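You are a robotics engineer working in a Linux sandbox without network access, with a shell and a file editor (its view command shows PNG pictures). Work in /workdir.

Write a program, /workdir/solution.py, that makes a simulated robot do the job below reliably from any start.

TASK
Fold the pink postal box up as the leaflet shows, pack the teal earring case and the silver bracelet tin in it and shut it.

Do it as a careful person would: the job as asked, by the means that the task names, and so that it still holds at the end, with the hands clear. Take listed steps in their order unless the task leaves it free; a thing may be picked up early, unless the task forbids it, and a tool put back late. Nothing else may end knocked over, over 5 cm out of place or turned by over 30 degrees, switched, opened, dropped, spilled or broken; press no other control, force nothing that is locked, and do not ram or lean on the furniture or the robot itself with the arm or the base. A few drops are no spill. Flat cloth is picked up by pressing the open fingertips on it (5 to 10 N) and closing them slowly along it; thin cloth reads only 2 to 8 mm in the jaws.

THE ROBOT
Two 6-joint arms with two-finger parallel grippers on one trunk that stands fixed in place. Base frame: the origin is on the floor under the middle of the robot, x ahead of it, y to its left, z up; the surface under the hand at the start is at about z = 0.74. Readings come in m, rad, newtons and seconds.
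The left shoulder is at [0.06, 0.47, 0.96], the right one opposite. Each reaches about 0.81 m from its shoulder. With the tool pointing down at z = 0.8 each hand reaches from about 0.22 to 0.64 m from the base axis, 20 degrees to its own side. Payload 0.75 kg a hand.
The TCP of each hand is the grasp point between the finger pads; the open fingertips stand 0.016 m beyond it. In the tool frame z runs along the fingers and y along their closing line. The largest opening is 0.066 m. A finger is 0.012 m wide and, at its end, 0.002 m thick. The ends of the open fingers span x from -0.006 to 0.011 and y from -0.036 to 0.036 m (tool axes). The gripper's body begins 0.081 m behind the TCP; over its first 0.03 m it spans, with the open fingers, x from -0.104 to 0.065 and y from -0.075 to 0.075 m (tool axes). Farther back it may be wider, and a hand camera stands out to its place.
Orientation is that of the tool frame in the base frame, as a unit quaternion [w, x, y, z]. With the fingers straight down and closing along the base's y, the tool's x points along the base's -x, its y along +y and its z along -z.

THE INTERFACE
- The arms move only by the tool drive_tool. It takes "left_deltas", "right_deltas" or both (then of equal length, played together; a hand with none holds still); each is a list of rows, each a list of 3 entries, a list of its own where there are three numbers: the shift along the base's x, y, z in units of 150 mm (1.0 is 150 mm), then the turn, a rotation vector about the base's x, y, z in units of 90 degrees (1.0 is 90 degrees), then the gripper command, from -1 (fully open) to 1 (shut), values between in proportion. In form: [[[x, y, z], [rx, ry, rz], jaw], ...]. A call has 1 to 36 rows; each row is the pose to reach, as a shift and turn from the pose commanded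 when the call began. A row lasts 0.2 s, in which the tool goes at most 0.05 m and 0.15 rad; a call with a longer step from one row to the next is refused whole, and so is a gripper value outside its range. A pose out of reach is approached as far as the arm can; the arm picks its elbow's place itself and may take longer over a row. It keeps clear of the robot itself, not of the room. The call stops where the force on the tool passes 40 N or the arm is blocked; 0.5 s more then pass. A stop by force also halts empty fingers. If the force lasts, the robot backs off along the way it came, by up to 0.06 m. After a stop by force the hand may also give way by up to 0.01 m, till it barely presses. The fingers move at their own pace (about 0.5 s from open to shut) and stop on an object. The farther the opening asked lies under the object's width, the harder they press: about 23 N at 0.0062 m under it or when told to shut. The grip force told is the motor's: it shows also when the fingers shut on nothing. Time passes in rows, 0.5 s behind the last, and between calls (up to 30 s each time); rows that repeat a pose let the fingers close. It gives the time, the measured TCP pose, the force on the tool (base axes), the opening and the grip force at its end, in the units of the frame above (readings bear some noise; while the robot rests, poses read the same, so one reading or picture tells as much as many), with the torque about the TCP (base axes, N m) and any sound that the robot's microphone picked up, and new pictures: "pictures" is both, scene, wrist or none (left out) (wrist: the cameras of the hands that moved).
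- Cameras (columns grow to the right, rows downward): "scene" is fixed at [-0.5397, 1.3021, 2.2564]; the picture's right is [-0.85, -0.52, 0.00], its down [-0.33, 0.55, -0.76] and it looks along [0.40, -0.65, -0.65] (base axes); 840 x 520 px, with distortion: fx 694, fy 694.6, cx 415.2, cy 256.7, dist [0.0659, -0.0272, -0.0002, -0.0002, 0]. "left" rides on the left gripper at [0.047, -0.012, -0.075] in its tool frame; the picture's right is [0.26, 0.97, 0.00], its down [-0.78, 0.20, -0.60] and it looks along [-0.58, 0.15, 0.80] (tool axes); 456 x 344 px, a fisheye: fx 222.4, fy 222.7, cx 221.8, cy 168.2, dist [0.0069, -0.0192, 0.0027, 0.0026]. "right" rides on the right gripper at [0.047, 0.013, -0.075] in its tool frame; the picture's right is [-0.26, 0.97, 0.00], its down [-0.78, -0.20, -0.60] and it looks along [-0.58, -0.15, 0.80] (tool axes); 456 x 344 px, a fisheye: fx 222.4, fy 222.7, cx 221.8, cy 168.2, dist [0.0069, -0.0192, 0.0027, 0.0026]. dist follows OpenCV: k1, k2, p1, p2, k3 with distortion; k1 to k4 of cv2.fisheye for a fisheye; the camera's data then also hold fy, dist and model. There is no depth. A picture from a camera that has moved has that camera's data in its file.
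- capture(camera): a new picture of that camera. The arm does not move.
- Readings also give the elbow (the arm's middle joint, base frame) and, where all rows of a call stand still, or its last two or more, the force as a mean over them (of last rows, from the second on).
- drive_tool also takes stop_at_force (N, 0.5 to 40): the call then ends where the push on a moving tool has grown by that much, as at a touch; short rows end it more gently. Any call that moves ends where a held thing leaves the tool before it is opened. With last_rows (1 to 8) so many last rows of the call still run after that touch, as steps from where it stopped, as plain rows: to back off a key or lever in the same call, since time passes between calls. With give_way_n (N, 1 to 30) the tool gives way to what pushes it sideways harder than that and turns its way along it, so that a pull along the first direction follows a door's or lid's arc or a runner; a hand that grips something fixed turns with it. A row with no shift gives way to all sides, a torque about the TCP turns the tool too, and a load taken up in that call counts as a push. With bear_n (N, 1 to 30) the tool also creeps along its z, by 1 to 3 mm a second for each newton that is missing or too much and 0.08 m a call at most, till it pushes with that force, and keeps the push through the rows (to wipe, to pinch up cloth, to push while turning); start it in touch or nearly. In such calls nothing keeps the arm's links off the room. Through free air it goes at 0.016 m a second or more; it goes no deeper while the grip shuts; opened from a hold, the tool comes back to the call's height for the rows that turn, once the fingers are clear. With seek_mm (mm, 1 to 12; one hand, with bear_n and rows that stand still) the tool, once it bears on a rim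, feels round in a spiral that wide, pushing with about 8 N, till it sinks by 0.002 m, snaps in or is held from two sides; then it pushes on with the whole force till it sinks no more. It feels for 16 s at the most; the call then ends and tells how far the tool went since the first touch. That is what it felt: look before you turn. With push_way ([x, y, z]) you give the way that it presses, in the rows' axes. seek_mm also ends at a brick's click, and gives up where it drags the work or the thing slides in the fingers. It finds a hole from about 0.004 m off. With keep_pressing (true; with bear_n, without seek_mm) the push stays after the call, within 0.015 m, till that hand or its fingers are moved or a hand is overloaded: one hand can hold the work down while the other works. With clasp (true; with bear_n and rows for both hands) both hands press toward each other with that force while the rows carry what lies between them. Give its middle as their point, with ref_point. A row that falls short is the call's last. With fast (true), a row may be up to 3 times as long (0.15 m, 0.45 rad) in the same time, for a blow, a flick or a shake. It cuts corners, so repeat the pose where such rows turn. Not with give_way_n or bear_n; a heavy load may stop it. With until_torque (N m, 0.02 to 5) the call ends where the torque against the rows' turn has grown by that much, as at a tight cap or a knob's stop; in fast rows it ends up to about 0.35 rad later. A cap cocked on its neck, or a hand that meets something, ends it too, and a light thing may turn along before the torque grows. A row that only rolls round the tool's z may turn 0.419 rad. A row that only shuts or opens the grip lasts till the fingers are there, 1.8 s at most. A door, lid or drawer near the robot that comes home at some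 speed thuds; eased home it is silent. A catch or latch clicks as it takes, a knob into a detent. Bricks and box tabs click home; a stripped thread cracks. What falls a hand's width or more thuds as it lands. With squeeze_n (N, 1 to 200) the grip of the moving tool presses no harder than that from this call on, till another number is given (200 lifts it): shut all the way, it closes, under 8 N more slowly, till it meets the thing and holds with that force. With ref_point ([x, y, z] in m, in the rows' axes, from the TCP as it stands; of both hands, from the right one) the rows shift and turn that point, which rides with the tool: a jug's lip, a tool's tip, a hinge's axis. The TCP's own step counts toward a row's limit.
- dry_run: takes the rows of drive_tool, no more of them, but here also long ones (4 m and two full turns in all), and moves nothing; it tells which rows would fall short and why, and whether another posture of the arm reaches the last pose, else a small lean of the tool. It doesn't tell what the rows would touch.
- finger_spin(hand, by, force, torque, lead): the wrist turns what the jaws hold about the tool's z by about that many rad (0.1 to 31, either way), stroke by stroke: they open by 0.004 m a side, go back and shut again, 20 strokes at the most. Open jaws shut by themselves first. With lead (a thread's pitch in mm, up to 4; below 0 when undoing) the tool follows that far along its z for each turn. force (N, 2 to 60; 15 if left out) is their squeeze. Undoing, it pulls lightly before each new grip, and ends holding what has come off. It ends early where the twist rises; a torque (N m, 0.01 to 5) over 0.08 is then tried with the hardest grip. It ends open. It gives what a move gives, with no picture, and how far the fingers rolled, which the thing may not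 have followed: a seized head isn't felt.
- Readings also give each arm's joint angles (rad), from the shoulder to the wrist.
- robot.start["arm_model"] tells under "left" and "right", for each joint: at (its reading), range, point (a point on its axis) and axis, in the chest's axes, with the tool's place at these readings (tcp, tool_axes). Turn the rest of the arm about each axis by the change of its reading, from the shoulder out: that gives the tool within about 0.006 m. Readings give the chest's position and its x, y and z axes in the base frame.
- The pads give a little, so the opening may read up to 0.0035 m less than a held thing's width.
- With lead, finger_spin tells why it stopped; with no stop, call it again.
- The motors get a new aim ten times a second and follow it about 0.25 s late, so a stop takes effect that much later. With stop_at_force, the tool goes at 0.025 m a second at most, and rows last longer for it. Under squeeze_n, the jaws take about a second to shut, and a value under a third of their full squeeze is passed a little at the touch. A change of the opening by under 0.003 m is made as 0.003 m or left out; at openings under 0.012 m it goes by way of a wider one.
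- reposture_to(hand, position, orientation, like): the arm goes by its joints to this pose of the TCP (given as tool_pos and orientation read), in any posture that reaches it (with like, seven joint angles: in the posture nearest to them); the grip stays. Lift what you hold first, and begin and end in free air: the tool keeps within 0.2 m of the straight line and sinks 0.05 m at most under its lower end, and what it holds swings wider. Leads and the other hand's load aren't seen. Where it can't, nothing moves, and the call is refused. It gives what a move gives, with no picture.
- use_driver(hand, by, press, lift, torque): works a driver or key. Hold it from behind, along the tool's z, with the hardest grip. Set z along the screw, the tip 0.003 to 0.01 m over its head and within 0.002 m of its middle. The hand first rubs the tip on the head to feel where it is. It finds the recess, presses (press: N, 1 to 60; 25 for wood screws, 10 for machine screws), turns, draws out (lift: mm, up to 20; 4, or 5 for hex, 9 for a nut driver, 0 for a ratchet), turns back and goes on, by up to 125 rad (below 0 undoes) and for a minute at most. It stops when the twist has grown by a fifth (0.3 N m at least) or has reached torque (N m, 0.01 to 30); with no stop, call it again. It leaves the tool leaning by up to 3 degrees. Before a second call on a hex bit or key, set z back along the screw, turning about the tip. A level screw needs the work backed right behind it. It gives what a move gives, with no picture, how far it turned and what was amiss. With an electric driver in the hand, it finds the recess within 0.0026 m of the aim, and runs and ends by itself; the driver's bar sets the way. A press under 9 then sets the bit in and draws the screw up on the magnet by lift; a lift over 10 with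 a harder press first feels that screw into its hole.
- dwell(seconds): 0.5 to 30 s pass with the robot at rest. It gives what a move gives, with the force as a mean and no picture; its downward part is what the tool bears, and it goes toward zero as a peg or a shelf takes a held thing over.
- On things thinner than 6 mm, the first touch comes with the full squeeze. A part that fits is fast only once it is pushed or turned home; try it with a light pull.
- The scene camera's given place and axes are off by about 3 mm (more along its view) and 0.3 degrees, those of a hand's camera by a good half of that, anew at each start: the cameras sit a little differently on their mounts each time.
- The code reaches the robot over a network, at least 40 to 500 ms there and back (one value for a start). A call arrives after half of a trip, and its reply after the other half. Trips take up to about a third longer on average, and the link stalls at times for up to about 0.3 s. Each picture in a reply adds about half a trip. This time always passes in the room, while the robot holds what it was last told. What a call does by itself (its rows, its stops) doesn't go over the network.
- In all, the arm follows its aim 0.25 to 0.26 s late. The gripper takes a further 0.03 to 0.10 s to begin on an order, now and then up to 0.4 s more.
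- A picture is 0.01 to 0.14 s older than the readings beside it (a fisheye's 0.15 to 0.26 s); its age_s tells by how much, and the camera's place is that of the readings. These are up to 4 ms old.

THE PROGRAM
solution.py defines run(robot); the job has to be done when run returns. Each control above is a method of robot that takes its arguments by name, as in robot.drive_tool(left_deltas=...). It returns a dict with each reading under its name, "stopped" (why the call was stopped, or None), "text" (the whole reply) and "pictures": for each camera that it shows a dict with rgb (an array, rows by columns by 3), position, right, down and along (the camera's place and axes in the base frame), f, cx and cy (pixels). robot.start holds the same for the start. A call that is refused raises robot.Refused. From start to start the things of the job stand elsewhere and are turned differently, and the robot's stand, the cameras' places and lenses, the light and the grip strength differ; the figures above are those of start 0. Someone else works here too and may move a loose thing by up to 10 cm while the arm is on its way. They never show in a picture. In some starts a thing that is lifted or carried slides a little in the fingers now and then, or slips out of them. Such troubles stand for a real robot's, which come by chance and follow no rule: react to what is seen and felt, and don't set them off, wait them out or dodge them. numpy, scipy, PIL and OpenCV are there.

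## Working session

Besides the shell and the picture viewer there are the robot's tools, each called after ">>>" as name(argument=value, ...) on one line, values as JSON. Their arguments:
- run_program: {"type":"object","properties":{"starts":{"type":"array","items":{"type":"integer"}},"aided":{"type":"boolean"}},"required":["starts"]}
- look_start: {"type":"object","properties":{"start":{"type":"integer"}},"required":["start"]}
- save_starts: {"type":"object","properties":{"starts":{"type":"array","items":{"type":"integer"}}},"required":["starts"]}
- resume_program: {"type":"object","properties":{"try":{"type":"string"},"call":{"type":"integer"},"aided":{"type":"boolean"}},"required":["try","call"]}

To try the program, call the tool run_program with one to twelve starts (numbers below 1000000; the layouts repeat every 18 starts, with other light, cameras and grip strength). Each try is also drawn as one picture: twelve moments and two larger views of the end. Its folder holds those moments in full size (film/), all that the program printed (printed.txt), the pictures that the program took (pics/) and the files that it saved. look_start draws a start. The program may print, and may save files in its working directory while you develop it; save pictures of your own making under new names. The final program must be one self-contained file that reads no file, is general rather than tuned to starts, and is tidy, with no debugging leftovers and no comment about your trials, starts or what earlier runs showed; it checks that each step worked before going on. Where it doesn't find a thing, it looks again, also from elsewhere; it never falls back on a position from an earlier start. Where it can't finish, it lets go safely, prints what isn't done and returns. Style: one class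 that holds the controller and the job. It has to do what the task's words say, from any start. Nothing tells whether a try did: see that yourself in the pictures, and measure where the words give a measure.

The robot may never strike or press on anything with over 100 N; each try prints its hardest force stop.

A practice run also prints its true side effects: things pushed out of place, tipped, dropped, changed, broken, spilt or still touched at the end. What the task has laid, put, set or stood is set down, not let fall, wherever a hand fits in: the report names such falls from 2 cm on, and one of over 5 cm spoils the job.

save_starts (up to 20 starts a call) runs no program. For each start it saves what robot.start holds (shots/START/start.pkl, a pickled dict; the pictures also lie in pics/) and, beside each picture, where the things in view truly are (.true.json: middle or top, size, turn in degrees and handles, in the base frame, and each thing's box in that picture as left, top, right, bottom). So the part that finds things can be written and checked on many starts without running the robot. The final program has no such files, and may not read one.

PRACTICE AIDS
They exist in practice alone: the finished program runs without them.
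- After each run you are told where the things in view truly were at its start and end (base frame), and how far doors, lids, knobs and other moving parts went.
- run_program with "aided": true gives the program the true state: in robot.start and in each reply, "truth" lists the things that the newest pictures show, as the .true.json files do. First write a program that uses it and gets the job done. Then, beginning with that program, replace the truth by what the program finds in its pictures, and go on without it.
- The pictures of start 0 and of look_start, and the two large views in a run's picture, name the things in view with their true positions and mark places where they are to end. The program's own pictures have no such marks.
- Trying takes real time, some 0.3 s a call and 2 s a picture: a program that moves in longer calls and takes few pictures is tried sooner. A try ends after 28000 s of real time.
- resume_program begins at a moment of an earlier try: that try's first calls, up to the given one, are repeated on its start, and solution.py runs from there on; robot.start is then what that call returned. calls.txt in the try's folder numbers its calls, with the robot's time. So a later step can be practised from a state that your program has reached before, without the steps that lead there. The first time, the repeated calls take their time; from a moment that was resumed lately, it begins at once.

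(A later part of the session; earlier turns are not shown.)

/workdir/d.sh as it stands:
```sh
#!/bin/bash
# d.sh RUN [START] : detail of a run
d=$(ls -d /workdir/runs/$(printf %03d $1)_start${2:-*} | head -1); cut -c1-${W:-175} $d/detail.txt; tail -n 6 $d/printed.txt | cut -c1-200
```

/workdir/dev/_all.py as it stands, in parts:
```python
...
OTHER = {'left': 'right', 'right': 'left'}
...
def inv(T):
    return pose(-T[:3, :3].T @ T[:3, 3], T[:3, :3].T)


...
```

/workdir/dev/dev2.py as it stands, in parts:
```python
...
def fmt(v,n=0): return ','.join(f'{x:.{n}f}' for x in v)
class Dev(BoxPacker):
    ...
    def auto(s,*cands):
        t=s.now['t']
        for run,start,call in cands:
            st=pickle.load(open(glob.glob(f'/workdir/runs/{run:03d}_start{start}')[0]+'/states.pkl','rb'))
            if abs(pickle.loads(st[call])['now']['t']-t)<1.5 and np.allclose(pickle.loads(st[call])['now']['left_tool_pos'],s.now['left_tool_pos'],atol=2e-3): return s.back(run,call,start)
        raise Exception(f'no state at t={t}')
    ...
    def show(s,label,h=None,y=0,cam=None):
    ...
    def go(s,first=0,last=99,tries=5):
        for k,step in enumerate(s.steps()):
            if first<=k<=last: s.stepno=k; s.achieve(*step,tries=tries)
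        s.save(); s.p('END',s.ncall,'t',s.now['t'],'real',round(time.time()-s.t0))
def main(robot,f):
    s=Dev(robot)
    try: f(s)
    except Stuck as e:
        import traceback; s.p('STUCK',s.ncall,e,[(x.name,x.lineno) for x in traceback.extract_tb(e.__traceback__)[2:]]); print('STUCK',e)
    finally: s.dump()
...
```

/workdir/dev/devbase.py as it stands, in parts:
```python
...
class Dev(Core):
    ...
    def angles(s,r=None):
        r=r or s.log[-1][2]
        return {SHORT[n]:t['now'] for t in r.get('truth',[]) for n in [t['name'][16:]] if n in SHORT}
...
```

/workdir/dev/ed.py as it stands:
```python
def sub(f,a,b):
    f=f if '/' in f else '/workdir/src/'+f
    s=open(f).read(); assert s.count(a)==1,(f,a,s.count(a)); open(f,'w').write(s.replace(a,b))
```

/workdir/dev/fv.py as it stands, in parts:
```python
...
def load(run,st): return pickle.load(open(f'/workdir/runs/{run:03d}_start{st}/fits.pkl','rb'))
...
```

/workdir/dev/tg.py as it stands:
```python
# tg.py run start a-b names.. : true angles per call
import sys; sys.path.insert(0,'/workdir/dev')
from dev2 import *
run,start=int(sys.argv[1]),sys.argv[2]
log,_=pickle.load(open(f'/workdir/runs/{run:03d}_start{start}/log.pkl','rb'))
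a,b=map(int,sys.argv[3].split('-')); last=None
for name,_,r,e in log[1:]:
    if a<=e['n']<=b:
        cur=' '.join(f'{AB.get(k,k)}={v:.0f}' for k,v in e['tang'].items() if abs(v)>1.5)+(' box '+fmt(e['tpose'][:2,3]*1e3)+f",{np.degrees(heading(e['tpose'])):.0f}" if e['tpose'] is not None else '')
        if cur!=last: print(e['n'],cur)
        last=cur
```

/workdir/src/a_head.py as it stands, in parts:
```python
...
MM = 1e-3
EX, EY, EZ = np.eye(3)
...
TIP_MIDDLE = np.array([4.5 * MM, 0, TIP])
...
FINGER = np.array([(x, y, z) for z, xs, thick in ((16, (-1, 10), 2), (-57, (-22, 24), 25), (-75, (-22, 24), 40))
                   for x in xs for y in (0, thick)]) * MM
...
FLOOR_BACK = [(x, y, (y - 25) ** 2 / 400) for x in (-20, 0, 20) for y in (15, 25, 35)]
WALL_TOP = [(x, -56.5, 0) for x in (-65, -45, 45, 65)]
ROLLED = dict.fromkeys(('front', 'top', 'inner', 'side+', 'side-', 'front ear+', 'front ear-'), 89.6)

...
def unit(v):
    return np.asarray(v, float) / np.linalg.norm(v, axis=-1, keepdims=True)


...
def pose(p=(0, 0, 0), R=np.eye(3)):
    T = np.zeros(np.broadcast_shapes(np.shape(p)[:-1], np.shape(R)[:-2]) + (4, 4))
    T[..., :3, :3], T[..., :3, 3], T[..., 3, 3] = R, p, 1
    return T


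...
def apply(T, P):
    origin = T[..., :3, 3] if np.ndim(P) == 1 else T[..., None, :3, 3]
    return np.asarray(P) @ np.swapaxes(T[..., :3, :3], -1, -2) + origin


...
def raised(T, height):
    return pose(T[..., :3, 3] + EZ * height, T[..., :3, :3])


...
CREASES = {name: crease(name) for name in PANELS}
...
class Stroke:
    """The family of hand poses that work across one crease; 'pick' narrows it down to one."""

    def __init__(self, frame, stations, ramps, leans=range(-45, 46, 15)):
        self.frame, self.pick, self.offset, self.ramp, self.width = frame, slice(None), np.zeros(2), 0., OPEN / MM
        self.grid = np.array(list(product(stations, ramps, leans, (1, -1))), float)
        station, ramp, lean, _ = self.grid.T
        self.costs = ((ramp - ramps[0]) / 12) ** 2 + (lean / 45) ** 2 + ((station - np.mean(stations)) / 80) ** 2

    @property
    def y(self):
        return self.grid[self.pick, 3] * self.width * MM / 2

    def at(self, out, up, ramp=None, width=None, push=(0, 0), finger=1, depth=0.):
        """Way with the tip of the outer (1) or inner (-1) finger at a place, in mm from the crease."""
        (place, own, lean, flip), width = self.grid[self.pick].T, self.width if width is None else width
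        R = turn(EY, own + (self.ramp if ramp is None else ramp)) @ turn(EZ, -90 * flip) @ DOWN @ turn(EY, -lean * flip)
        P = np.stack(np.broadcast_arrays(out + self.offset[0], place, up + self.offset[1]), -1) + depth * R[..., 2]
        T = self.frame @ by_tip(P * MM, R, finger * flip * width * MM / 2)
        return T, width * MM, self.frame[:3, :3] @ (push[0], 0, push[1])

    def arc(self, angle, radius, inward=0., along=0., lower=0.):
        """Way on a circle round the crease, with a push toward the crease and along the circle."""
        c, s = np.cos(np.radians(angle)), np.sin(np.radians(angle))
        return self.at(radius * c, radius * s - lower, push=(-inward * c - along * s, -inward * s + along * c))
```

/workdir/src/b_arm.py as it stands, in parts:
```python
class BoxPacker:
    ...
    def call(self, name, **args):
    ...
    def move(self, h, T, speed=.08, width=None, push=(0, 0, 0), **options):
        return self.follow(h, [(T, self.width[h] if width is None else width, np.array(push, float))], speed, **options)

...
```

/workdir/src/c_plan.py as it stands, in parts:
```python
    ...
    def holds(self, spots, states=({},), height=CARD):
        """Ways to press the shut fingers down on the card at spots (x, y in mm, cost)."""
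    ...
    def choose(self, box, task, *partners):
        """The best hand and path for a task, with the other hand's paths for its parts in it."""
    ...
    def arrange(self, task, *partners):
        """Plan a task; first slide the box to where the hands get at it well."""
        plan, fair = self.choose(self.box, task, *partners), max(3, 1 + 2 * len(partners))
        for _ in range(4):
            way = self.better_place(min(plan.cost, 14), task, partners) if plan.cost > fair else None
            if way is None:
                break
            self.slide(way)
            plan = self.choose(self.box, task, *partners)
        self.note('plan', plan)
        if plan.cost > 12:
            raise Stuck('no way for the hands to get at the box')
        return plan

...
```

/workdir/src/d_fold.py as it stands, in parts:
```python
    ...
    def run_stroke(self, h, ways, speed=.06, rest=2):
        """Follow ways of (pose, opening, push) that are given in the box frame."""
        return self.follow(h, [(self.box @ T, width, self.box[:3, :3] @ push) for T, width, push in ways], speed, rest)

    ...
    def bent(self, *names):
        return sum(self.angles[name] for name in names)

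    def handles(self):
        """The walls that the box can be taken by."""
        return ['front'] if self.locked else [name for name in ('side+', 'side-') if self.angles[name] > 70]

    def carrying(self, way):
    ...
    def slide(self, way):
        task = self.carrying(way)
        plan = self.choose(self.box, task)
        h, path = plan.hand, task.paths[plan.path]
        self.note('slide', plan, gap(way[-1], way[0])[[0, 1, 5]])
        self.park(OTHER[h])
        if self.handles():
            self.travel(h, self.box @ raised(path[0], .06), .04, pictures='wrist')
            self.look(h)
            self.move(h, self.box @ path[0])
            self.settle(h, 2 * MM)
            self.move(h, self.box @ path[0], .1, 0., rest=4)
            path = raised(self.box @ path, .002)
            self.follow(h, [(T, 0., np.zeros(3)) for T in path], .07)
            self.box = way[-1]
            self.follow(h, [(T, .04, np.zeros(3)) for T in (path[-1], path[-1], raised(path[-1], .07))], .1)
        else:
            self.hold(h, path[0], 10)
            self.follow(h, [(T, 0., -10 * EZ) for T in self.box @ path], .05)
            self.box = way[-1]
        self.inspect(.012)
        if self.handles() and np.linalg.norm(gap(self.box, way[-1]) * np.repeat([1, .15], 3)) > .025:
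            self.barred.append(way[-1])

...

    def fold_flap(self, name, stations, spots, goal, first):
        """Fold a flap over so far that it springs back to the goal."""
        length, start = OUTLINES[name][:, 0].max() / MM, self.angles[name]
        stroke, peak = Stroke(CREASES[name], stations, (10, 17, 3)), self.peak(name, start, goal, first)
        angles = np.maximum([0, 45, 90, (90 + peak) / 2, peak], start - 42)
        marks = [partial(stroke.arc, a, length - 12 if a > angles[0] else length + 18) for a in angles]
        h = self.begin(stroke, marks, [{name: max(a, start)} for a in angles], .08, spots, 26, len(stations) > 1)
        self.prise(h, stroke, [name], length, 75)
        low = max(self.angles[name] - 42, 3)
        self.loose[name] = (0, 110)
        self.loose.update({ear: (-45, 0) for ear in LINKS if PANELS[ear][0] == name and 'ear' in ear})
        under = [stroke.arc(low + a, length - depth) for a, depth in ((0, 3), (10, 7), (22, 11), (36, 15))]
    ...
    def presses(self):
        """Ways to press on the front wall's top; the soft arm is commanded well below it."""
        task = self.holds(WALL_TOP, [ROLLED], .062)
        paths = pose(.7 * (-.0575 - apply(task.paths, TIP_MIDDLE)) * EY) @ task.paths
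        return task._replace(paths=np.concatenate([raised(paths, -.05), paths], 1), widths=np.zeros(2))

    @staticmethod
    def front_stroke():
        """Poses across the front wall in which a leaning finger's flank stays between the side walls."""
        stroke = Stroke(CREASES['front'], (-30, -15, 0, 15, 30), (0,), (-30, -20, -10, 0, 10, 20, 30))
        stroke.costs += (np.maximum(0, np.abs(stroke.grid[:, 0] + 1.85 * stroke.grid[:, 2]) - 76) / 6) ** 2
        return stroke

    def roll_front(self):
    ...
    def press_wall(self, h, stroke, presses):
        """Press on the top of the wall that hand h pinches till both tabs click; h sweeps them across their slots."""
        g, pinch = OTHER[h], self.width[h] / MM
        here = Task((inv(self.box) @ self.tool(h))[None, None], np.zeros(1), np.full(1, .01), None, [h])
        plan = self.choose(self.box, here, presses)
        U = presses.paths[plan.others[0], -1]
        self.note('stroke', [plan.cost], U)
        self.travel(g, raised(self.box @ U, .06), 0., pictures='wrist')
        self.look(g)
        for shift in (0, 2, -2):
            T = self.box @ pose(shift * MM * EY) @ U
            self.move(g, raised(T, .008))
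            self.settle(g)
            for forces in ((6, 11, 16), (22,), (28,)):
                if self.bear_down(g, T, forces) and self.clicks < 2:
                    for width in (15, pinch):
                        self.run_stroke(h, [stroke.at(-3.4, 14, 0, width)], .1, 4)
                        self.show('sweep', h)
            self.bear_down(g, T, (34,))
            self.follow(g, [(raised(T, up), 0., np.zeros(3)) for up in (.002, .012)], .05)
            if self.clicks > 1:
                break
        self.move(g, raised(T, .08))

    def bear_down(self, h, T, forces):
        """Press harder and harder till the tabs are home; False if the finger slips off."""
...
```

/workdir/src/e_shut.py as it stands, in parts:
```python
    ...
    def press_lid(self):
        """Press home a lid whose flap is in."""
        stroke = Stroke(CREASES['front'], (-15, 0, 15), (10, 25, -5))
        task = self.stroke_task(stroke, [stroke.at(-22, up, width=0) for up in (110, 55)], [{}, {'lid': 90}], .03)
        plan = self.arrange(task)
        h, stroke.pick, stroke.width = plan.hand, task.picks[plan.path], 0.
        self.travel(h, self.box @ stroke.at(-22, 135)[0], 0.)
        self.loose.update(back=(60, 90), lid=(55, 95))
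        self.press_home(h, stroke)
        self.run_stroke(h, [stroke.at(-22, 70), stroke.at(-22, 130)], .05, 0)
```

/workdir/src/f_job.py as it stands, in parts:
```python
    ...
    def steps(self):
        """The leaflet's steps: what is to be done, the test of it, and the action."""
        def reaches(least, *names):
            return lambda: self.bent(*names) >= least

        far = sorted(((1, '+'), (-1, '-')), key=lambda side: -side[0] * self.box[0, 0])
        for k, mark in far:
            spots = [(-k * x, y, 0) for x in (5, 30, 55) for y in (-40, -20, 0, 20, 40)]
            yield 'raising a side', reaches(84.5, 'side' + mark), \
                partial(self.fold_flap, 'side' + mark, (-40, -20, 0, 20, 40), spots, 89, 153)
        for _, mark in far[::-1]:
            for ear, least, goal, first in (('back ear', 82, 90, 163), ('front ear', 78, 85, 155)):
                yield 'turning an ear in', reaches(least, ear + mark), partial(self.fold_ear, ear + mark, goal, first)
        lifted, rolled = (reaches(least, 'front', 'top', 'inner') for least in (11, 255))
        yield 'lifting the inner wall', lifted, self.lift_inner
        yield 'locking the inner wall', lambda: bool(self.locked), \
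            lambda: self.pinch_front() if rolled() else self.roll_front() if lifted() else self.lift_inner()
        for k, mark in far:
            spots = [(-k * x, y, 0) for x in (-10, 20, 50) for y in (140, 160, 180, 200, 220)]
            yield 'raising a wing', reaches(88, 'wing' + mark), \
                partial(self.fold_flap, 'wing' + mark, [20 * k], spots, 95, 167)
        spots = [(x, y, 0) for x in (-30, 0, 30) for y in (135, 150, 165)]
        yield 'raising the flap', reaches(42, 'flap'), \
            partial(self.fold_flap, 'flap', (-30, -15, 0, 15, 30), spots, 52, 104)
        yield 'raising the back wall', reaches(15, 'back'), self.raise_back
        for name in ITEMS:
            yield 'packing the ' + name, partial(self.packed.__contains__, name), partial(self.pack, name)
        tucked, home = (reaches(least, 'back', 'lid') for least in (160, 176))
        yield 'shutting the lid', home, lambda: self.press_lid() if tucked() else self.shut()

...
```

```bash
cd /workdir; cat > /tmp/pf.py <<'E'
import sys; sys.path.insert(0,'/workdir/dev')
from dev2 import *
run,start,h=int(sys.argv[1]),sys.argv[2],sys.argv[3]; h={'l':'left','r':'right'}[h]
log,_=pickle.load(open(f'/workdir/runs/{run:03d}_start{start}/log.pkl','rb'))
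for rng in sys.argv[4:]:
    a,b=map(int,rng.split('-'))
    for name,_,r,e in log[1:]:
        if a<=e['n']<=b and name!='capture' and 'left_tool_pos' in r:
            B=e['box']; T=inv(B)@e['tool'][h]; U=inv(B)@e['tool'][OTHER[h]]; t=e['tang']
            print(e['n'],'tip',fmt(apply(T,TIP_MIDDLE)*1e3,1),'z',fmt(T[:3,2],1),'x',fmt(T[:3,0],1),'F',fmt(B[:3,:3].T@r[h+'_contact_force']),'| o',fmt(apply(U,TIP_MIDDLE)*1e3),'w',round(r[OTHER[h]+'_grip_width']*1e3,1),'Fo',fmt(B[:3,:3].T@r[OTHER[h]+'_contact_force']),'|',*[round(t[k]) for k in ('front','top','inner')])
E
python3 /tmp/pf.py 106 85 r 267-294 403-413; echo; python3 /tmp/pf.py 106 71 l 284-295
```

```text
267 tip 70.2,-58.1,73.9 z 0.1,-0.7,-0.7 x -0.8,0.4,-0.5 F 5,7,1 | o -22,-57,15 w 8.4 Fo -0,-0,-2 | 90 60 120
268 tip 69.3,-59.3,72.9 z 0.1,-0.7,-0.7 x -0.8,0.4,-0.5 F -0,0,-0 | o -22,-57,15 w 8.4 Fo 0,0,-1 | 90 60 120
269 tip 69.0,-57.0,72.1 z 0.1,-0.7,-0.7 x -0.8,0.4,-0.5 F -2,-3,0 | o -23,-57,15 w 8.4 Fo -1,0,-1 | 90 60 120
270 tip 68.7,-54.1,59.2 z 0.1,-0.7,-0.7 x -0.8,0.4,-0.5 F 0,2,4 | o -23,-57,15 w 8.4 Fo -0,-0,-3 | 90 60 120
271 tip 71.0,-46.3,38.4 z 0.1,-0.6,-0.8 x -0.8,0.4,-0.5 F -4,-5,-1 | o -23,-57,15 w 8.4 Fo -0,1,-2 | 90 60 120
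272 tip 67.3,-55.7,70.4 z 0.1,-0.7,-0.7 x -0.8,0.4,-0.5 F -3,-1,-3 | o -23,-57,15 w 8.4 Fo 0,1,-2 | 90 60 120
273 tip 68.1,-55.1,67.9 z 0.1,-0.7,-0.7 x -0.8,0.4,-0.5 F -5,-6,-3 | o -23,-57,15 w 8.4 Fo -1,1,-2 | 90 60 120
274 tip 70.6,-55.6,72.2 z 0.1,-0.7,-0.7 x -0.8,0.4,-0.5 F -6,-7,-2 | o -23,-57,15 w 8.4 Fo 0,-0,-2 | 90 60 120
275 tip 68.5,-56.2,75.3 z 0.1,-0.7,-0.7 x -0.8,0.4,-0.5 F -5,-7,-2 | o -23,-57,15 w 8.4 Fo -1,0,-1 | 90 60 120
276 tip 71.8,-50.6,55.5 z 0.1,-0.7,-0.7 x -0.8,0.4,-0.5 F -4,-5,-1 | o -23,-57,15 w 8.4 Fo -1,0,-1 | 90 60 120
277 tip 70.3,-55.3,79.0 z 0.1,-0.7,-0.7 x -0.8,0.4,-0.5 F 0,-0,-1 | o -23,-57,15 w 8.4 Fo -1,2,-2 | 90 60 120
278 tip 70.4,-59.8,78.0 z 0.1,-0.7,-0.7 x -0.8,0.4,-0.5 F 6,7,0 | o -23,-57,15 w 8.4 Fo -1,1,-1 | 90 60 120
279 tip 70.5,-58.5,70.9 z 0.1,-0.7,-0.7 x -0.8,0.4,-0.5 F 4,5,-0 | o -23,-57,15 w 8.4 Fo -1,1,-2 | 90 60 120
280 tip 69.1,-60.9,73.1 z 0.1,-0.7,-0.7 x -0.8,0.4,-0.5 F 4,6,1 | o -24,-56,15 w 8.4 Fo -2,2,-2 | 90 60 120
281 tip 68.1,-62.1,63.2 z 0.1,-0.7,-0.7 x -0.8,0.4,-0.5 F 0,0,4 | o -24,-56,16 w 8.4 Fo -1,1,-3 | 90 60 120
282 tip 68.9,-62.0,62.4 z 0.1,-0.7,-0.7 x -0.8,0.4,-0.5 F -2,-5,7 | o -23,-55,16 w 8.4 Fo -1,2,-3 | 90 60 120
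283 tip 69.2,-62.1,62.0 z 0.1,-0.7,-0.7 x -0.8,0.4,-0.5 F -4,-8,11 | o -23,-55,16 w 8.4 Fo -0,2,-3 | 90 60 120
284 tip 69.6,-60.6,60.9 z 0.1,-0.7,-0.7 x -0.8,0.4,-0.5 F -3,-6,13 | o -23,-53,17 w 15.6 Fo 2,-2,-1 | 90 62 112
285 tip 69.9,-60.5,60.6 z 0.1,-0.7,-0.7 x -0.8,0.4,-0.5 F -2,-6,12 | o -23,-53,17 w 8.4 Fo 3,-2,-0 | 90 64 116
286 tip 69.9,-60.4,60.5 z 0.1,-0.7,-0.7 x -0.8,0.4,-0.5 F -7,-11,16 | o -23,-53,17 w 8.4 Fo 3,-3,-0 | 90 64 116
287 tip 69.9,-60.1,60.4 z 0.1,-0.7,-0.7 x -0.8,0.4,-0.5 F -6,-9,17 | o -23,-50,16 w 14.7 Fo 1,-1,-0 | 90 66 108
288 tip 70.2,-60.0,60.2 z 0.1,-0.7,-0.7 x -0.8,0.4,-0.5 F -4,-10,17 | o -23,-52,16 w 8.7 Fo 2,-2,-0 | 90 66 114
289 tip 70.6,-59.9,60.0 z 0.1,-0.7,-0.7 x -0.8,0.4,-0.5 F -1,-3,22 | o -22,-52,16 w 8.7 Fo 2,-1,-1 | 90 66 114
290 tip 70.6,-59.8,59.9 z 0.1,-0.7,-0.7 x -0.8,0.4,-0.5 F -2,-6,23 | o -22,-50,16 w 14.7 Fo 4,-2,0 | 90 66 108
291 tip 70.7,-59.5,59.9 z 0.1,-0.7,-0.7 x -0.8,0.4,-0.5 F -2,-6,23 | o -22,-51,16 w 8.4 Fo -3,5,0 | 90 66 114
292 tip 70.7,-59.4,59.7 z 0.1,-0.7,-0.7 x -0.8,0.4,-0.5 F 1,-2,29 | o -22,-51,16 w 8.4 Fo -3,5,-0 | 90 66 113
293 tip 69.7,-61.3,74.0 z 0.1,-0.7,-0.7 x -0.8,0.4,-0.5 F 4,5,-2 | o -22,-51,16 w 8.4 Fo -2,4,-0 | 90 67 113
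294 tip 67.0,-60.6,144.1 z 0.1,-0.7,-0.7 x -0.8,0.4,-0.5 F -1,-2,-1 | o -22,-52,16 w 8.4 Fo -2,4,1 | 90 67 113
403 tip 70.4,-56.2,72.4 z 0.1,-0.4,-0.9 x -0.8,0.5,-0.3 F 0,0,0 | o -10,-58,16 w 8.4 Fo -1,2,-3 | 90 60 119
404 tip 69.2,-56.7,71.3 z 0.1,-0.4,-0.9 x -0.8,0.5,-0.3 F 7,10,0 | o -10,-58,17 w 8.4 Fo -1,1,-3 | 90 60 119
405 tip 69.3,-58.4,71.2 z 0.1,-0.4,-0.9 x -0.8,0.5,-0.3 F -1,-2,0 | o -10,-58,17 w 8.4 Fo -1,2,-2 | 90 60 119
406 tip 70.6,-58.3,62.4 z 0.1,-0.4,-0.9 x -0.8,0.5,-0.3 F 3,5,5 | o -11,-58,17 w 8.4 Fo -1,-0,-3 | 90 61 119
407 tip 70.5,-58.1,62.3 z 0.1,-0.4,-0.9 x -0.8,0.5,-0.3 F 6,7,9 | o -11,-58,17 w 8.4 Fo -1,1,-4 | 90 61 119
408 tip 70.4,-58.0,62.1 z 0.1,-0.4,-0.9 x -0.8,0.5,-0.3 F 1,-2,14 | o -11,-58,17 w 8.4 Fo -1,1,-3 | 90 61 119
409 tip 68.7,-54.6,58.6 z 0.1,-0.3,-0.9 x -0.8,0.5,-0.3 F -1,-2,13 | o -10,-51,18 w 13.8 Fo -2,3,-2 | 90 67 109
410 tip 68.5,-53.1,56.5 z 0.1,-0.3,-0.9 x -0.8,0.5,-0.3 F -3,-4,13 | o -10,-56,18 w 8.7 Fo -7,7,-0 | 90 69 111
411 tip 68.5,-52.9,56.3 z 0.1,-0.3,-0.9 x -0.8,0.5,-0.3 F -3,-6,18 | o -10,-57,18 w 8.7 Fo 1,-3,1 | 90 69 111
412 tip 68.7,-52.1,55.2 z 0.1,-0.3,-0.9 x -0.8,0.5,-0.2 F -3,-5,18 | o -9,-54,20 w 14.7 Fo 5,-7,1 | 90 80 99
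413 tip 70.8,-39.5,30.4 z 0.1,-0.3,-1.0 x -0.8,0.5,-0.2 F -3,-3,4 | o -8,-54,20 w 8.7 Fo -1,2,0 | 90 80 100

284 tip -60.1,-58.6,72.0 z 0.4,0.1,-0.9 x -0.9,0.4,-0.3 F 4,-3,-1 | o 21,-57,16 w 8.3 Fo -1,-3,-1 | 90 60 120
285 tip -62.3,-57.8,63.5 z 0.3,0.1,-0.9 x -0.9,0.4,-0.3 F -1,-1,7 | o 21,-57,16 w 8.3 Fo 2,2,-2 | 90 60 120
286 tip -62.2,-58.0,63.3 z 0.3,0.1,-0.9 x -0.9,0.4,-0.3 F -3,4,9 | o 21,-57,16 w 8.3 Fo 1,2,-1 | 90 60 120
287 tip -62.3,-57.9,63.1 z 0.3,0.1,-0.9 x -0.9,0.4,-0.3 F 3,-2,14 | o 21,-57,16 w 8.3 Fo 0,1,-3 | 90 60 119
288 tip -61.8,-57.4,62.6 z 0.3,0.1,-0.9 x -0.9,0.4,-0.3 F 3,-1,14 | o 23,-50,19 w 15.0 Fo -0,0,-0 | 90 65 108
289 tip -61.9,-57.3,62.3 z 0.3,0.1,-0.9 x -0.9,0.4,-0.3 F 3,-1,13 | o 23,-53,19 w 8.5 Fo 2,8,-0 | 90 67 113
290 tip -62.0,-57.3,62.3 z 0.3,0.1,-0.9 x -0.9,0.4,-0.3 F 5,-3,18 | o 23,-53,19 w 8.5 Fo 1,6,0 | 90 68 112
291 tip -62.1,-57.2,62.2 z 0.3,0.1,-0.9 x -0.9,0.4,-0.3 F 5,-3,18 | o 24,-52,19 w 15.4 Fo -1,-1,-0 | 90 69 107
292 tip -62.3,-57.0,62.1 z 0.3,0.1,-0.9 x -0.9,0.4,-0.3 F -0,1,18 | o 24,-53,19 w 8.7 Fo 0,1,-0 | 90 71 109
293 tip -62.4,-57.0,62.0 z 0.3,0.1,-0.9 x -0.9,0.4,-0.3 F 2,1,24 | o 24,-54,19 w 8.7 Fo 0,3,-1 | 90 72 108
294 tip -62.5,-55.8,60.9 z 0.3,0.1,-0.9 x -0.9,0.4,-0.3 F 1,1,23 | o 24,-51,21 w 15.0 Fo 0,1,0 | 90 80 99
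295 tip -62.8,-56.0,60.8 z 0.3,0.1,-0.9 x -0.9,0.4,-0.3 F 2,0,24 | o 24,-53,20 w 8.7 Fo -1,-4,-0 | 90 81 99
```

```bash
cd /workdir; cat > /tmp/x.py <<'E'
from ed import sub
sub('d_fold.py','''        """Ways to press on the front wall's top; the soft arm is commanded well below it."""
        task = self.holds(WALL_TOP, [ROLLED], .062)
        paths = pose(.7 * (-.0575 - apply(task.paths, TIP_MIDDLE)) * EY) @ task.paths
        return task._replace(paths=np.concatenate([raised(paths, -.05), paths], 1), widths=np.zeros(2))

    @staticmethod
    def front_stroke():
        """Poses across the front wall in which a leaning finger's flank stays between the side walls."""
        stroke = Stroke(CREASES['front'], (-30, -15, 0, 15, 30), (0,), (-30, -20, -10, 0, 10, 20, 30))
        stroke.costs += (np.maximum(0, np.abs(stroke.grid[:, 0] + 1.85 * stroke.grid[:, 2]) - 76) / 6) ** 2
        return stroke
''','''        """Ways to press on the front wall's ridge, the better the broader the fingers are where they neither slip off
        it nor rest on the wall beside it. The soft arm is commanded well below the ridge."""
        task = self.holds([(x, RIDGE[1] / MM, 0) for x in (-65, -45, 45, 65)], [ROLLED], RIDGE[2])
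        P = apply(task.paths[:, 0], np.r_[FINGER, FINGER * (1, -1, 1)])
        outer, inner = (P[np.arange(len(P)), (P @ (0, slope, 1)).argmin(1)] for slope in (.45, -.15))
        span = np.minimum((inner - outer)[:, 1:2], .012)
        middle = inner + unit((outer - inner) * (0, 1, 1) - 1e-6 * EY) * (span - .0035) / 2
        paths = pose((RIDGE - middle) * (0, 1, 1))[:, None] @ task.paths
        return task._replace(paths=np.concatenate([raised(paths, -.05), paths], 1), widths=np.zeros(2),
                             costs=task.costs + (np.maximum(0, .008 - span[:, 0]) / .005) ** 2)

    @staticmethod
    def front_stroke():
        return Stroke(CREASES['front'], (-30, -15, 0, 15, 30), (0,), (-30, -20, -10, 0, 10, 20, 30), 76)
''')
sub('a_head.py','''WALL_TOP = [(x, -56.5, 0) for x in (-65, -45, 45, 65)]
''','''RIDGE = np.array([0, -.0555, .062])       # inner rim of the front wall's top
''')
sub('a_head.py','''    """The family of hand poses that work across one crease; 'pick' narrows it down to one."""

    def __init__(self, frame, stations, ramps, leans=range(-45, 46, 15)):''','''    """The family of hand poses that work across one crease; 'pick' narrows it down to one.
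    A leaning finger's flank is to stay within 'lane' mm of the middle."""

    def __init__(self, frame, stations, ramps, leans=range(-45, 46, 15), lane=np.inf):''')
sub('a_head.py','''((station - np.mean(stations)) / 80) ** 2
''','''((station - np.mean(stations)) / 80) ** 2 \\
            + (np.maximum(0, np.abs(station + 1.85 * lean) - lane) / 6) ** 2
''')
sub('d_fold.py',"def fold_flap(self, name, stations, spots, goal, first):","def fold_flap(self, name, stations, spots, goal, first, lane=np.inf):")
sub('d_fold.py',"Stroke(CREASES[name], stations, (10, 17, 3)), self.peak","Stroke(CREASES[name], stations, (10, 17, 3), lane=lane), self.peak")
sub('f_job.py','''        for k, mark in far:
            spots = [(-k * x, y, 0) for x in (-10, 20, 50) for y in (140, 160, 180, 200, 220)]
            yield 'raising a wing', reaches(88, 'wing' + mark), \\
                partial(self.fold_flap, 'wing' + mark, [20 * k], spots, 95, 167)
        spots = [(x, y, 0) for x in (-30, 0, 30) for y in (135, 150, 165)]
        yield 'raising the flap', reaches(42, 'flap'), \\
            partial(self.fold_flap, 'flap', (-30, -15, 0, 15, 30), spots, 52, 104)
''','''        wings = []
        for k, mark in far:
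            spots = [(-k * x, y, 0) for x in (-10, 20, 50) for y in (140, 160, 180, 200, 220)]
            wings.append(('raising a wing', reaches(91, 'wing' + mark),
                          partial(self.fold_flap, 'wing' + mark, [20 * k], spots, 97, 167)))
        yield from wings
        spots = [(x, y, 0) for x in (-30, 0, 30) for y in (135, 150, 165)]
        yield 'raising the flap', reaches(42, 'flap'), \\
            partial(self.fold_flap, 'flap', (-30, -15, 0, 15, 30), spots, 52, 104, 68)
        yield from wings       # a wing that has been brushed outward would land on the side wall
''')
sub('d_fold.py','''            self.bear_down(g, T, (34,))
''','''            if self.bear_down(g, T, (34,)) and self.clicks > 1:
                self.run_stroke(h, [stroke.at(-3.4, 14, 0, 15)], .1, 4)
                self.move(g, T, .02, push=-22 * EZ)
                self.call('dwell', seconds=20)      # the creases set with the tabs fully home
                self.show('seat', g)
''')
sub('d_fold.py','''        return ['front'] if self.locked else [name for name in ('side+', 'side-') if self.angles[name] > 70]
''','''        return ['front'] if self.locked else [name for name in ('side+', 'side-') if self.angles[name] > 70]
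''')
sub('e_shut.py','''        plan = self.arrange(task)
        h, stroke.pick, stroke.width''','''        plan = self.choose(self.box, task)
        h, stroke.pick, stroke.width''')
E
PYTHONPATH=dev python3 /tmp/x.py; grep -n "WALL_TOP\|TIP_MIDDLE" src/*; cat dev/pl.py
```

```text
src/a_head.py:36:TIP_MIDDLE = np.array([4.5 * MM, 0, TIP])
src/d_fold.py:148:            T = pose(np.array([40, up * (8 + height), 0]) * MM - R @ TIP_MIDDLE, R)
# pl.py run,start,call,step ... : plan a step offline (slides are assumed to work)
from off import *
class Done(Exception): pass
for a in sys.argv[1:]:
    run,st,call,k=map(int,a.split(',')); s=restore(run,call,st); s.mishaps={h:[] for h in HANDS}; t=time.time()
    def slide(way,s=s): step=gap(way[-1],way[0])[[0,1,5]]; print('  slide',fmt(step[:2],2),round(np.degrees(step[2])),'bow',fmt((way[4]-(way[0]+way[-1])/2)[:2,3],2),end=';'); s.box=way[-1]
    def stop(*a,**k): raise Done
    s.slide=slide; s.hold=s.travel=s.park=stop; s.p=lambda *a:print(*a,end=' ')
    print(a,end=' ')
    try: list(s.steps())[k][2]()
    except Done: pass
    except Stuck as e: print('STUCK',e,end='')
    print(f'[{time.time()-t:.0f}s]')
```

```bash
cd /workdir; cat > /tmp/x.py <<'E'
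from ed import sub
sub('e_shut.py','''        plan = self.choose(self.box, task)
        h, stroke.pick, stroke.width''','''        plan = self.arrange(task)
        h, stroke.pick, stroke.width''')
sub('c_plan.py','''        """Plan a task; first slide the box to where the hands get at it well."""''','''        """Plan a task; first slide the box, while it is open, to where the hands get at it well."""''')
sub('c_plan.py','''        for _ in range(4):
            way = self.better_place''','''        for _ in range(4 if self.bent('back', 'lid') < 140 else 0):
            way = self.better_place''')
E
PYTHONPATH=dev python3 /tmp/x.py; A=""; for r in 106,85 106,71 102,56 102,65 101,40 106,82 106,84 106,87 106,72 106,74 102,67; do d=runs/${r/,/_start}; n=$(grep -m1 -o "locking the inner wall #[0-9]*" $d/detail.txt | sed 's/.*#//'); A="$A $r,$n,7"; done; echo $A; cd dev; echo $A | xargs -n1 -P6 python3 pl.py; nproc
```

```text
106,85,236,7 106,71,243,7 102,56,239,7 102,65,229,7 101,40,241,7 106,82,240,7 106,84,200,7 106,87,219,7 106,72,247,7 106,74,229,7 102,67,218,7
101,40,241,7 plan right 3.3 at 0.40,0.03,317   stroke 15,0,30,-1 hold 1,28 z 0.1,-0.7,-0.7 [5s]
106,85,236,7 plan left 5.4 at 0.33,0.09,192   stroke -30,0,-20,1 hold -1,29 z -0.1,-0.8,-0.6 [21s]
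106,82,240,7 plan left 6.2 at 0.35,0.12,182   stroke -30,0,-20,1 hold -1,27 z -0.1,-0.6,-0.8 [31s]
102,65,229,7   slide 0.04,-0.06 12 bow 0.00,0.00;plan right 2.9 at 0.45,-0.03,314   stroke 15,0,30,-1 hold -20,24 z 0.4,-0.1,-0.9 [49s]
106,71,243,7   slide 0.02,-0.06 24 bow 0.00,0.00;plan right 1.8 at 0.41,-0.01,331   stroke 30,0,20,-1 hold -0,34 z -0.1,-0.6,-0.8 [64s]
102,56,239,7   slide -0.00,0.09 0 bow 0.00,0.00;plan left 1.6 at 0.42,0.10,191   stroke -30,0,-20,1 hold -0,34 z -0.1,-0.6,-0.8 [83s]
106,87,219,7   slide 0.02,-0.06 0 bow 0.00,0.00;plan left 3.7 at 0.41,0.02,168   stroke -15,0,-10,1 hold 1,29 z 0.1,-0.8,-0.6 [61s]
106,84,200,7   slide -0.02,-0.09 -36 bow 0.00,0.00;plan left 3.6 at 0.36,-0.03,139   stroke 15,0,20,1 hold 23,30 z 0.4,-0.7,-0.6 [83s]
106,72,247,7   slide 0.06,0.15 60 bow 0.00,0.05;plan left 2.3 at 0.38,0.03,176   stroke -30,0,-20,1 hold 0,24 z 0.1,-0.7,-0.7 [62s]
102,67,218,7   slide -0.04,0.03 24 bow 0.00,0.00;plan left 4.2 at 0.35,0.11,190   stroke -30,0,-20,1 hold -0,34 z -0.1,-0.6,-0.8 [30s]
106,74,229,7   slide -0.02,0.15 72 bow -0.04,0.04;plan left 1.4 at 0.37,0.06,202   stroke -15,0,-30,1 hold -0,34 z -0.1,-0.6,-0.8 [52s]
2
```

```bash
cd /workdir; cat > solution.py <<'E'
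import sys; sys.path.insert(0,'/workdir/dev')
from dev2 import *
def job(s):
    s.auto((106,85,236),(106,71,243),(102,56,239),(102,65,229),(101,40,241),(106,82,240)); s.quiet=True; s.go(7,7,3)
def run(robot): main(robot,job)
E
python3 -c "import solution"
```

```text
(no output)
```

>>> resume_program(try="106_start85", call=236, aided=true)

```text
start 85: the program ran to its end; ended at 1296 s after 218 calls; force stops 0; side effects: none; picture: runs/107_start85/film.png
truly, at the start (base frame, m): pink postal box middle [0.318, 0.14, 0.741], turned -131.0 degrees; teal earring case middle [0.663, -0.146, 0.757], turned 71.0 degrees; pink postal box inside top [0.32, 0.139, 0.743], turned -131.0 degrees; silver bracelet tin middle [0.581, -0.108, 0.757], turned 65.0 degrees; pink postal box left side middle [0.394, 0.228, 0.741], turned to -0.0 degrees (shut 90.0, open 0.0); pink postal box left back ear middle [0.46, 0.17, 0.741], turned to 0.0 degrees (shut 90.0, open 0.0); pink postal box back wall middle [0.387, 0.081, 0.741], turned to -0.0 degrees (shut 90.0, open 0.0); pink postal box left front ear middle [0.327, 0.285, 0.741], turned to -0.0 degrees (shut 90.0, open 0.0); pink postal box front wall middle [0.25, 0.199, 0.741], turned to -0.0 degrees (shut 90.0, open 0.0); pink postal box left lid wing middle [0.521, 0.101, 0.741], turned to 0.0 degrees (shut 90.0, open 0.0); pink postal box lid middle [0.452, 0.025, 0.741], turned to -0.0 degrees (shut 90.0, open 0.0); pink postal box wall top middle [0.225, 0.221, 0.741], turned to -0.0 degrees (shut 90.0, open 0.0); pink postal box right side middle [0.243, 0.053, 0.741], turned to -0.0 degrees (shut 90.0, open 0.0); pink postal box right back ear middle [0.309, -0.005, 0.741], turned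 to 0.0 degrees (shut 90.0, open 0.0); pink postal box inner wall middle [0.201, 0.241, 0.741], turned to -0.0 degrees (shut 90.0, open 0.0); pink postal box right front ear middle [0.177, 0.11, 0.741], turned to -0.0 degrees (shut 90.0, open 0.0)
truly, at the end (base frame, m): pink postal box middle [0.337, 0.108, 0.742], turned 178.0 degrees; teal earring case middle [0.663, -0.146, 0.757], turned 71.0 degrees; pink postal box inside top [0.337, 0.107, 0.743], turned 178.0 degrees; silver bracelet tin middle [0.581, -0.108, 0.757], turned 65.0 degrees; pink postal box left side middle [0.424, 0.105, 0.771], turned to 89.7 degrees (shut 90.0, open 0.0); pink postal box wall top middle [0.339, 0.167, 0.8], turned to 86.6 degrees (shut 90.0, open 0.0); pink postal box left back ear middle [0.392, 0.048, 0.771], turned to 89.9 degrees (shut 90.0, open 0.0); pink postal box right back ear middle [0.277, 0.053, 0.771], turned to 91.5 degrees (shut 90.0, open 0.0); pink postal box inner wall middle [0.339, 0.163, 0.771], turned to 92.7 degrees (shut 90.0, open 0.0); pink postal box front wall middle [0.34, 0.17, 0.771], turned to 89.5 degrees (shut 90.0, open 0.0); pink postal box back wall middle [0.333, 0.018, 0.742], turned to -0.2 degrees (shut 90.0, open 0.0); pink postal box right side middle [0.25, 0.112, 0.771], turned to 89.5 degrees (shut 90.0, open 0.0); pink postal box lid middle [0.329, -0.068, 0.742], turned to 0.2 degrees (shut 90.0, open 0.0); pink postal box right lid wing middle [0.227, -0.066, 0.742], turned to 0.0 degrees (shut 90.0, open 0.0); pink postal box right front ear middle [0.282, 0.169, 0.771], turned to 89.6 degrees (shut 90.0, open 0.0); pink postal box lid flap middle [0.326, -0.149, 0.742], turned to 0.0 degrees (shut 90.0, open 0.0)
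truly, parts that move: pink postal box left side turns from 90 (shut) to 0 (open) degrees: -0 at the start, -0 to 159.8 on the way, 89.7 at the end; pink postal box left back ear turns from 90 (shut) to 0 (open) degrees: 0 at the start, -73.6 to 155.3 on the way, 89.9 at the end; pink postal box back wall turns from 90 (shut) to 0 (open) degrees: -0 at the start, -1.1 to 1.8 on the way, -0.2 at the end; pink postal box left front ear turns from 90 (shut) to 0 (open) degrees: -0 at the start, -73.6 to 151 on the way, 89.6 at the end; pink postal box front wall turns from 90 (shut) to 0 (open) degrees: -0 at the start, -0.1 to 90.5 on the way, 89.5 at the end; pink postal box left lid wing turns from 90 (shut) to 0 (open) degrees: 0 at the start, 0 to 0.2 on the way, 0.1 at the end; pink postal box lid turns from 90 (shut) to 0 (open) degrees: -0 at the start, -0.4 to 0.2 on the way, 0.2 at the end; pink postal box wall top turns from 90 (shut) to 0 (open) degrees: -0 at the start, -0.1 to 87.7 on the way, 86.6 at the end
pressing the inner wall home: the hand does not get to its place
```

```bash
cd /workdir; ./d.sh 107 85 | cut -c1-150; python3 dev/tg.py 107 85 1-218 | sed 's/s[+-]=[0-9]* //g; s/e[BF][+-]=[0-9]* //g' | awk '{printf "%s; ",$0}' | sed 's/box [^;]*//g; s/front=//g; s/top=//g; s/inner=//g'
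```

```text
== locking the inner wall #236 t=784 real=0
plan left 5.4 at 0.33,0.09,192
  stroke -30,0,-20,1 hold -1,29 z -0.1,-0.8,-0.6
  look #238 r sh 0.91 n 165 err 1,2,-1,-0.3 
  look #243 l sh 0.81 n 133 err 0,2,-0,-0.2 
  stroke 4 hold 73,-62 z 0.1,-0.4,-0.9
  look #266 r sh 0.97 n 89 err 1,0,-0,-0.3 
  look #316 r sh 0.88 n 150 err 1,2,0,-0.4 front=70(90)! top=88(61)! inner=88(119)!
  inspect #325  sh 0.74 n 312 err 0,3,0,-0.5 front=54(52) top=55(37)! inner=55(75)! eF-=91(88)
== locking the inner wall #325 t=968 real=98
plan left 5.2 at 0.33,0.09,192
  stroke -15,0,-30,1 hold -0,34 z -0.1,-0.6,-0.8
  look #327 r sh 0.72 n 138 err 1,0,1,-0.0 
  look #331 l sh 0.97 n 128 err 1,-1,-0,-0.7 
   >> 340 stopped in row 2 (left hand): the held thing left the tool; the commanded pose is now the measured one
   >> 341 stopped (left hand): the held thing left the tool; the commanded pose is now the measured one
   >> 345 stopped in row 2 (left hand): the held thing left the tool; the commanded pose is now the measured one
  stroke 3 hold 57,-62 z -0.1,-0.4,-0.9
  look #354 r sh 0.85 n 118 err 2,2,1,-0.6 
off #384 right 0 [ 0.   1.4  9.3 25.7 16.6  2.4  1.   1.   1.   1.5 15.3 25.3 12.1  7.8 13.9  7.6  2.   2.7]
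  look #386 r sh 0.85 n 126 err 1,1,-1,0.1 front=89(90) top=90(68)! inner=90(112)!
  inspect #394  sh 0.93 n 327 err 1,2,0,-0.5 front=52(52) top=56(38)! inner=56(75)!
== locking the inner wall #394 t=1119 real=179
slide #394 left 0.0 by 0.02,0.03,-12
  look #396 l sh 0.90 n 96 err 1,2,-1,-0.6 
  inspect #404  sh 0.85 n 397 err 1,1,0,-0.4 top=56(38)! inner=56(75)!
plan left 3.4 at 0.34,0.11,179
  stroke -15,0,-30,1 hold 0,34 z 0.1,-0.6,-0.8
  look #406 r sh 0.60 n 143 err 1,1,0,-0.3 
  look #410 l sh 0.95 n 119 err 1,2,1,-0.9 
   >> 419 stopped in row 2 (left hand): the held thing left the tool; the commanded pose is now the measured one
  stroke 1 hold 41,-56 z -0.3,-0.5,-0.8
  look #429 r sh 0.63 n 17 err -2,2,0,-0.6 
   >> 442 heard: click, click
  inspect #454  sh 0.80 n 447 err 1,2,0,-0.1 top=90(87) inner=90(93)
END 454 t 1294.0 real 256
pressing the inner wall home: the hand does not get to its place
```

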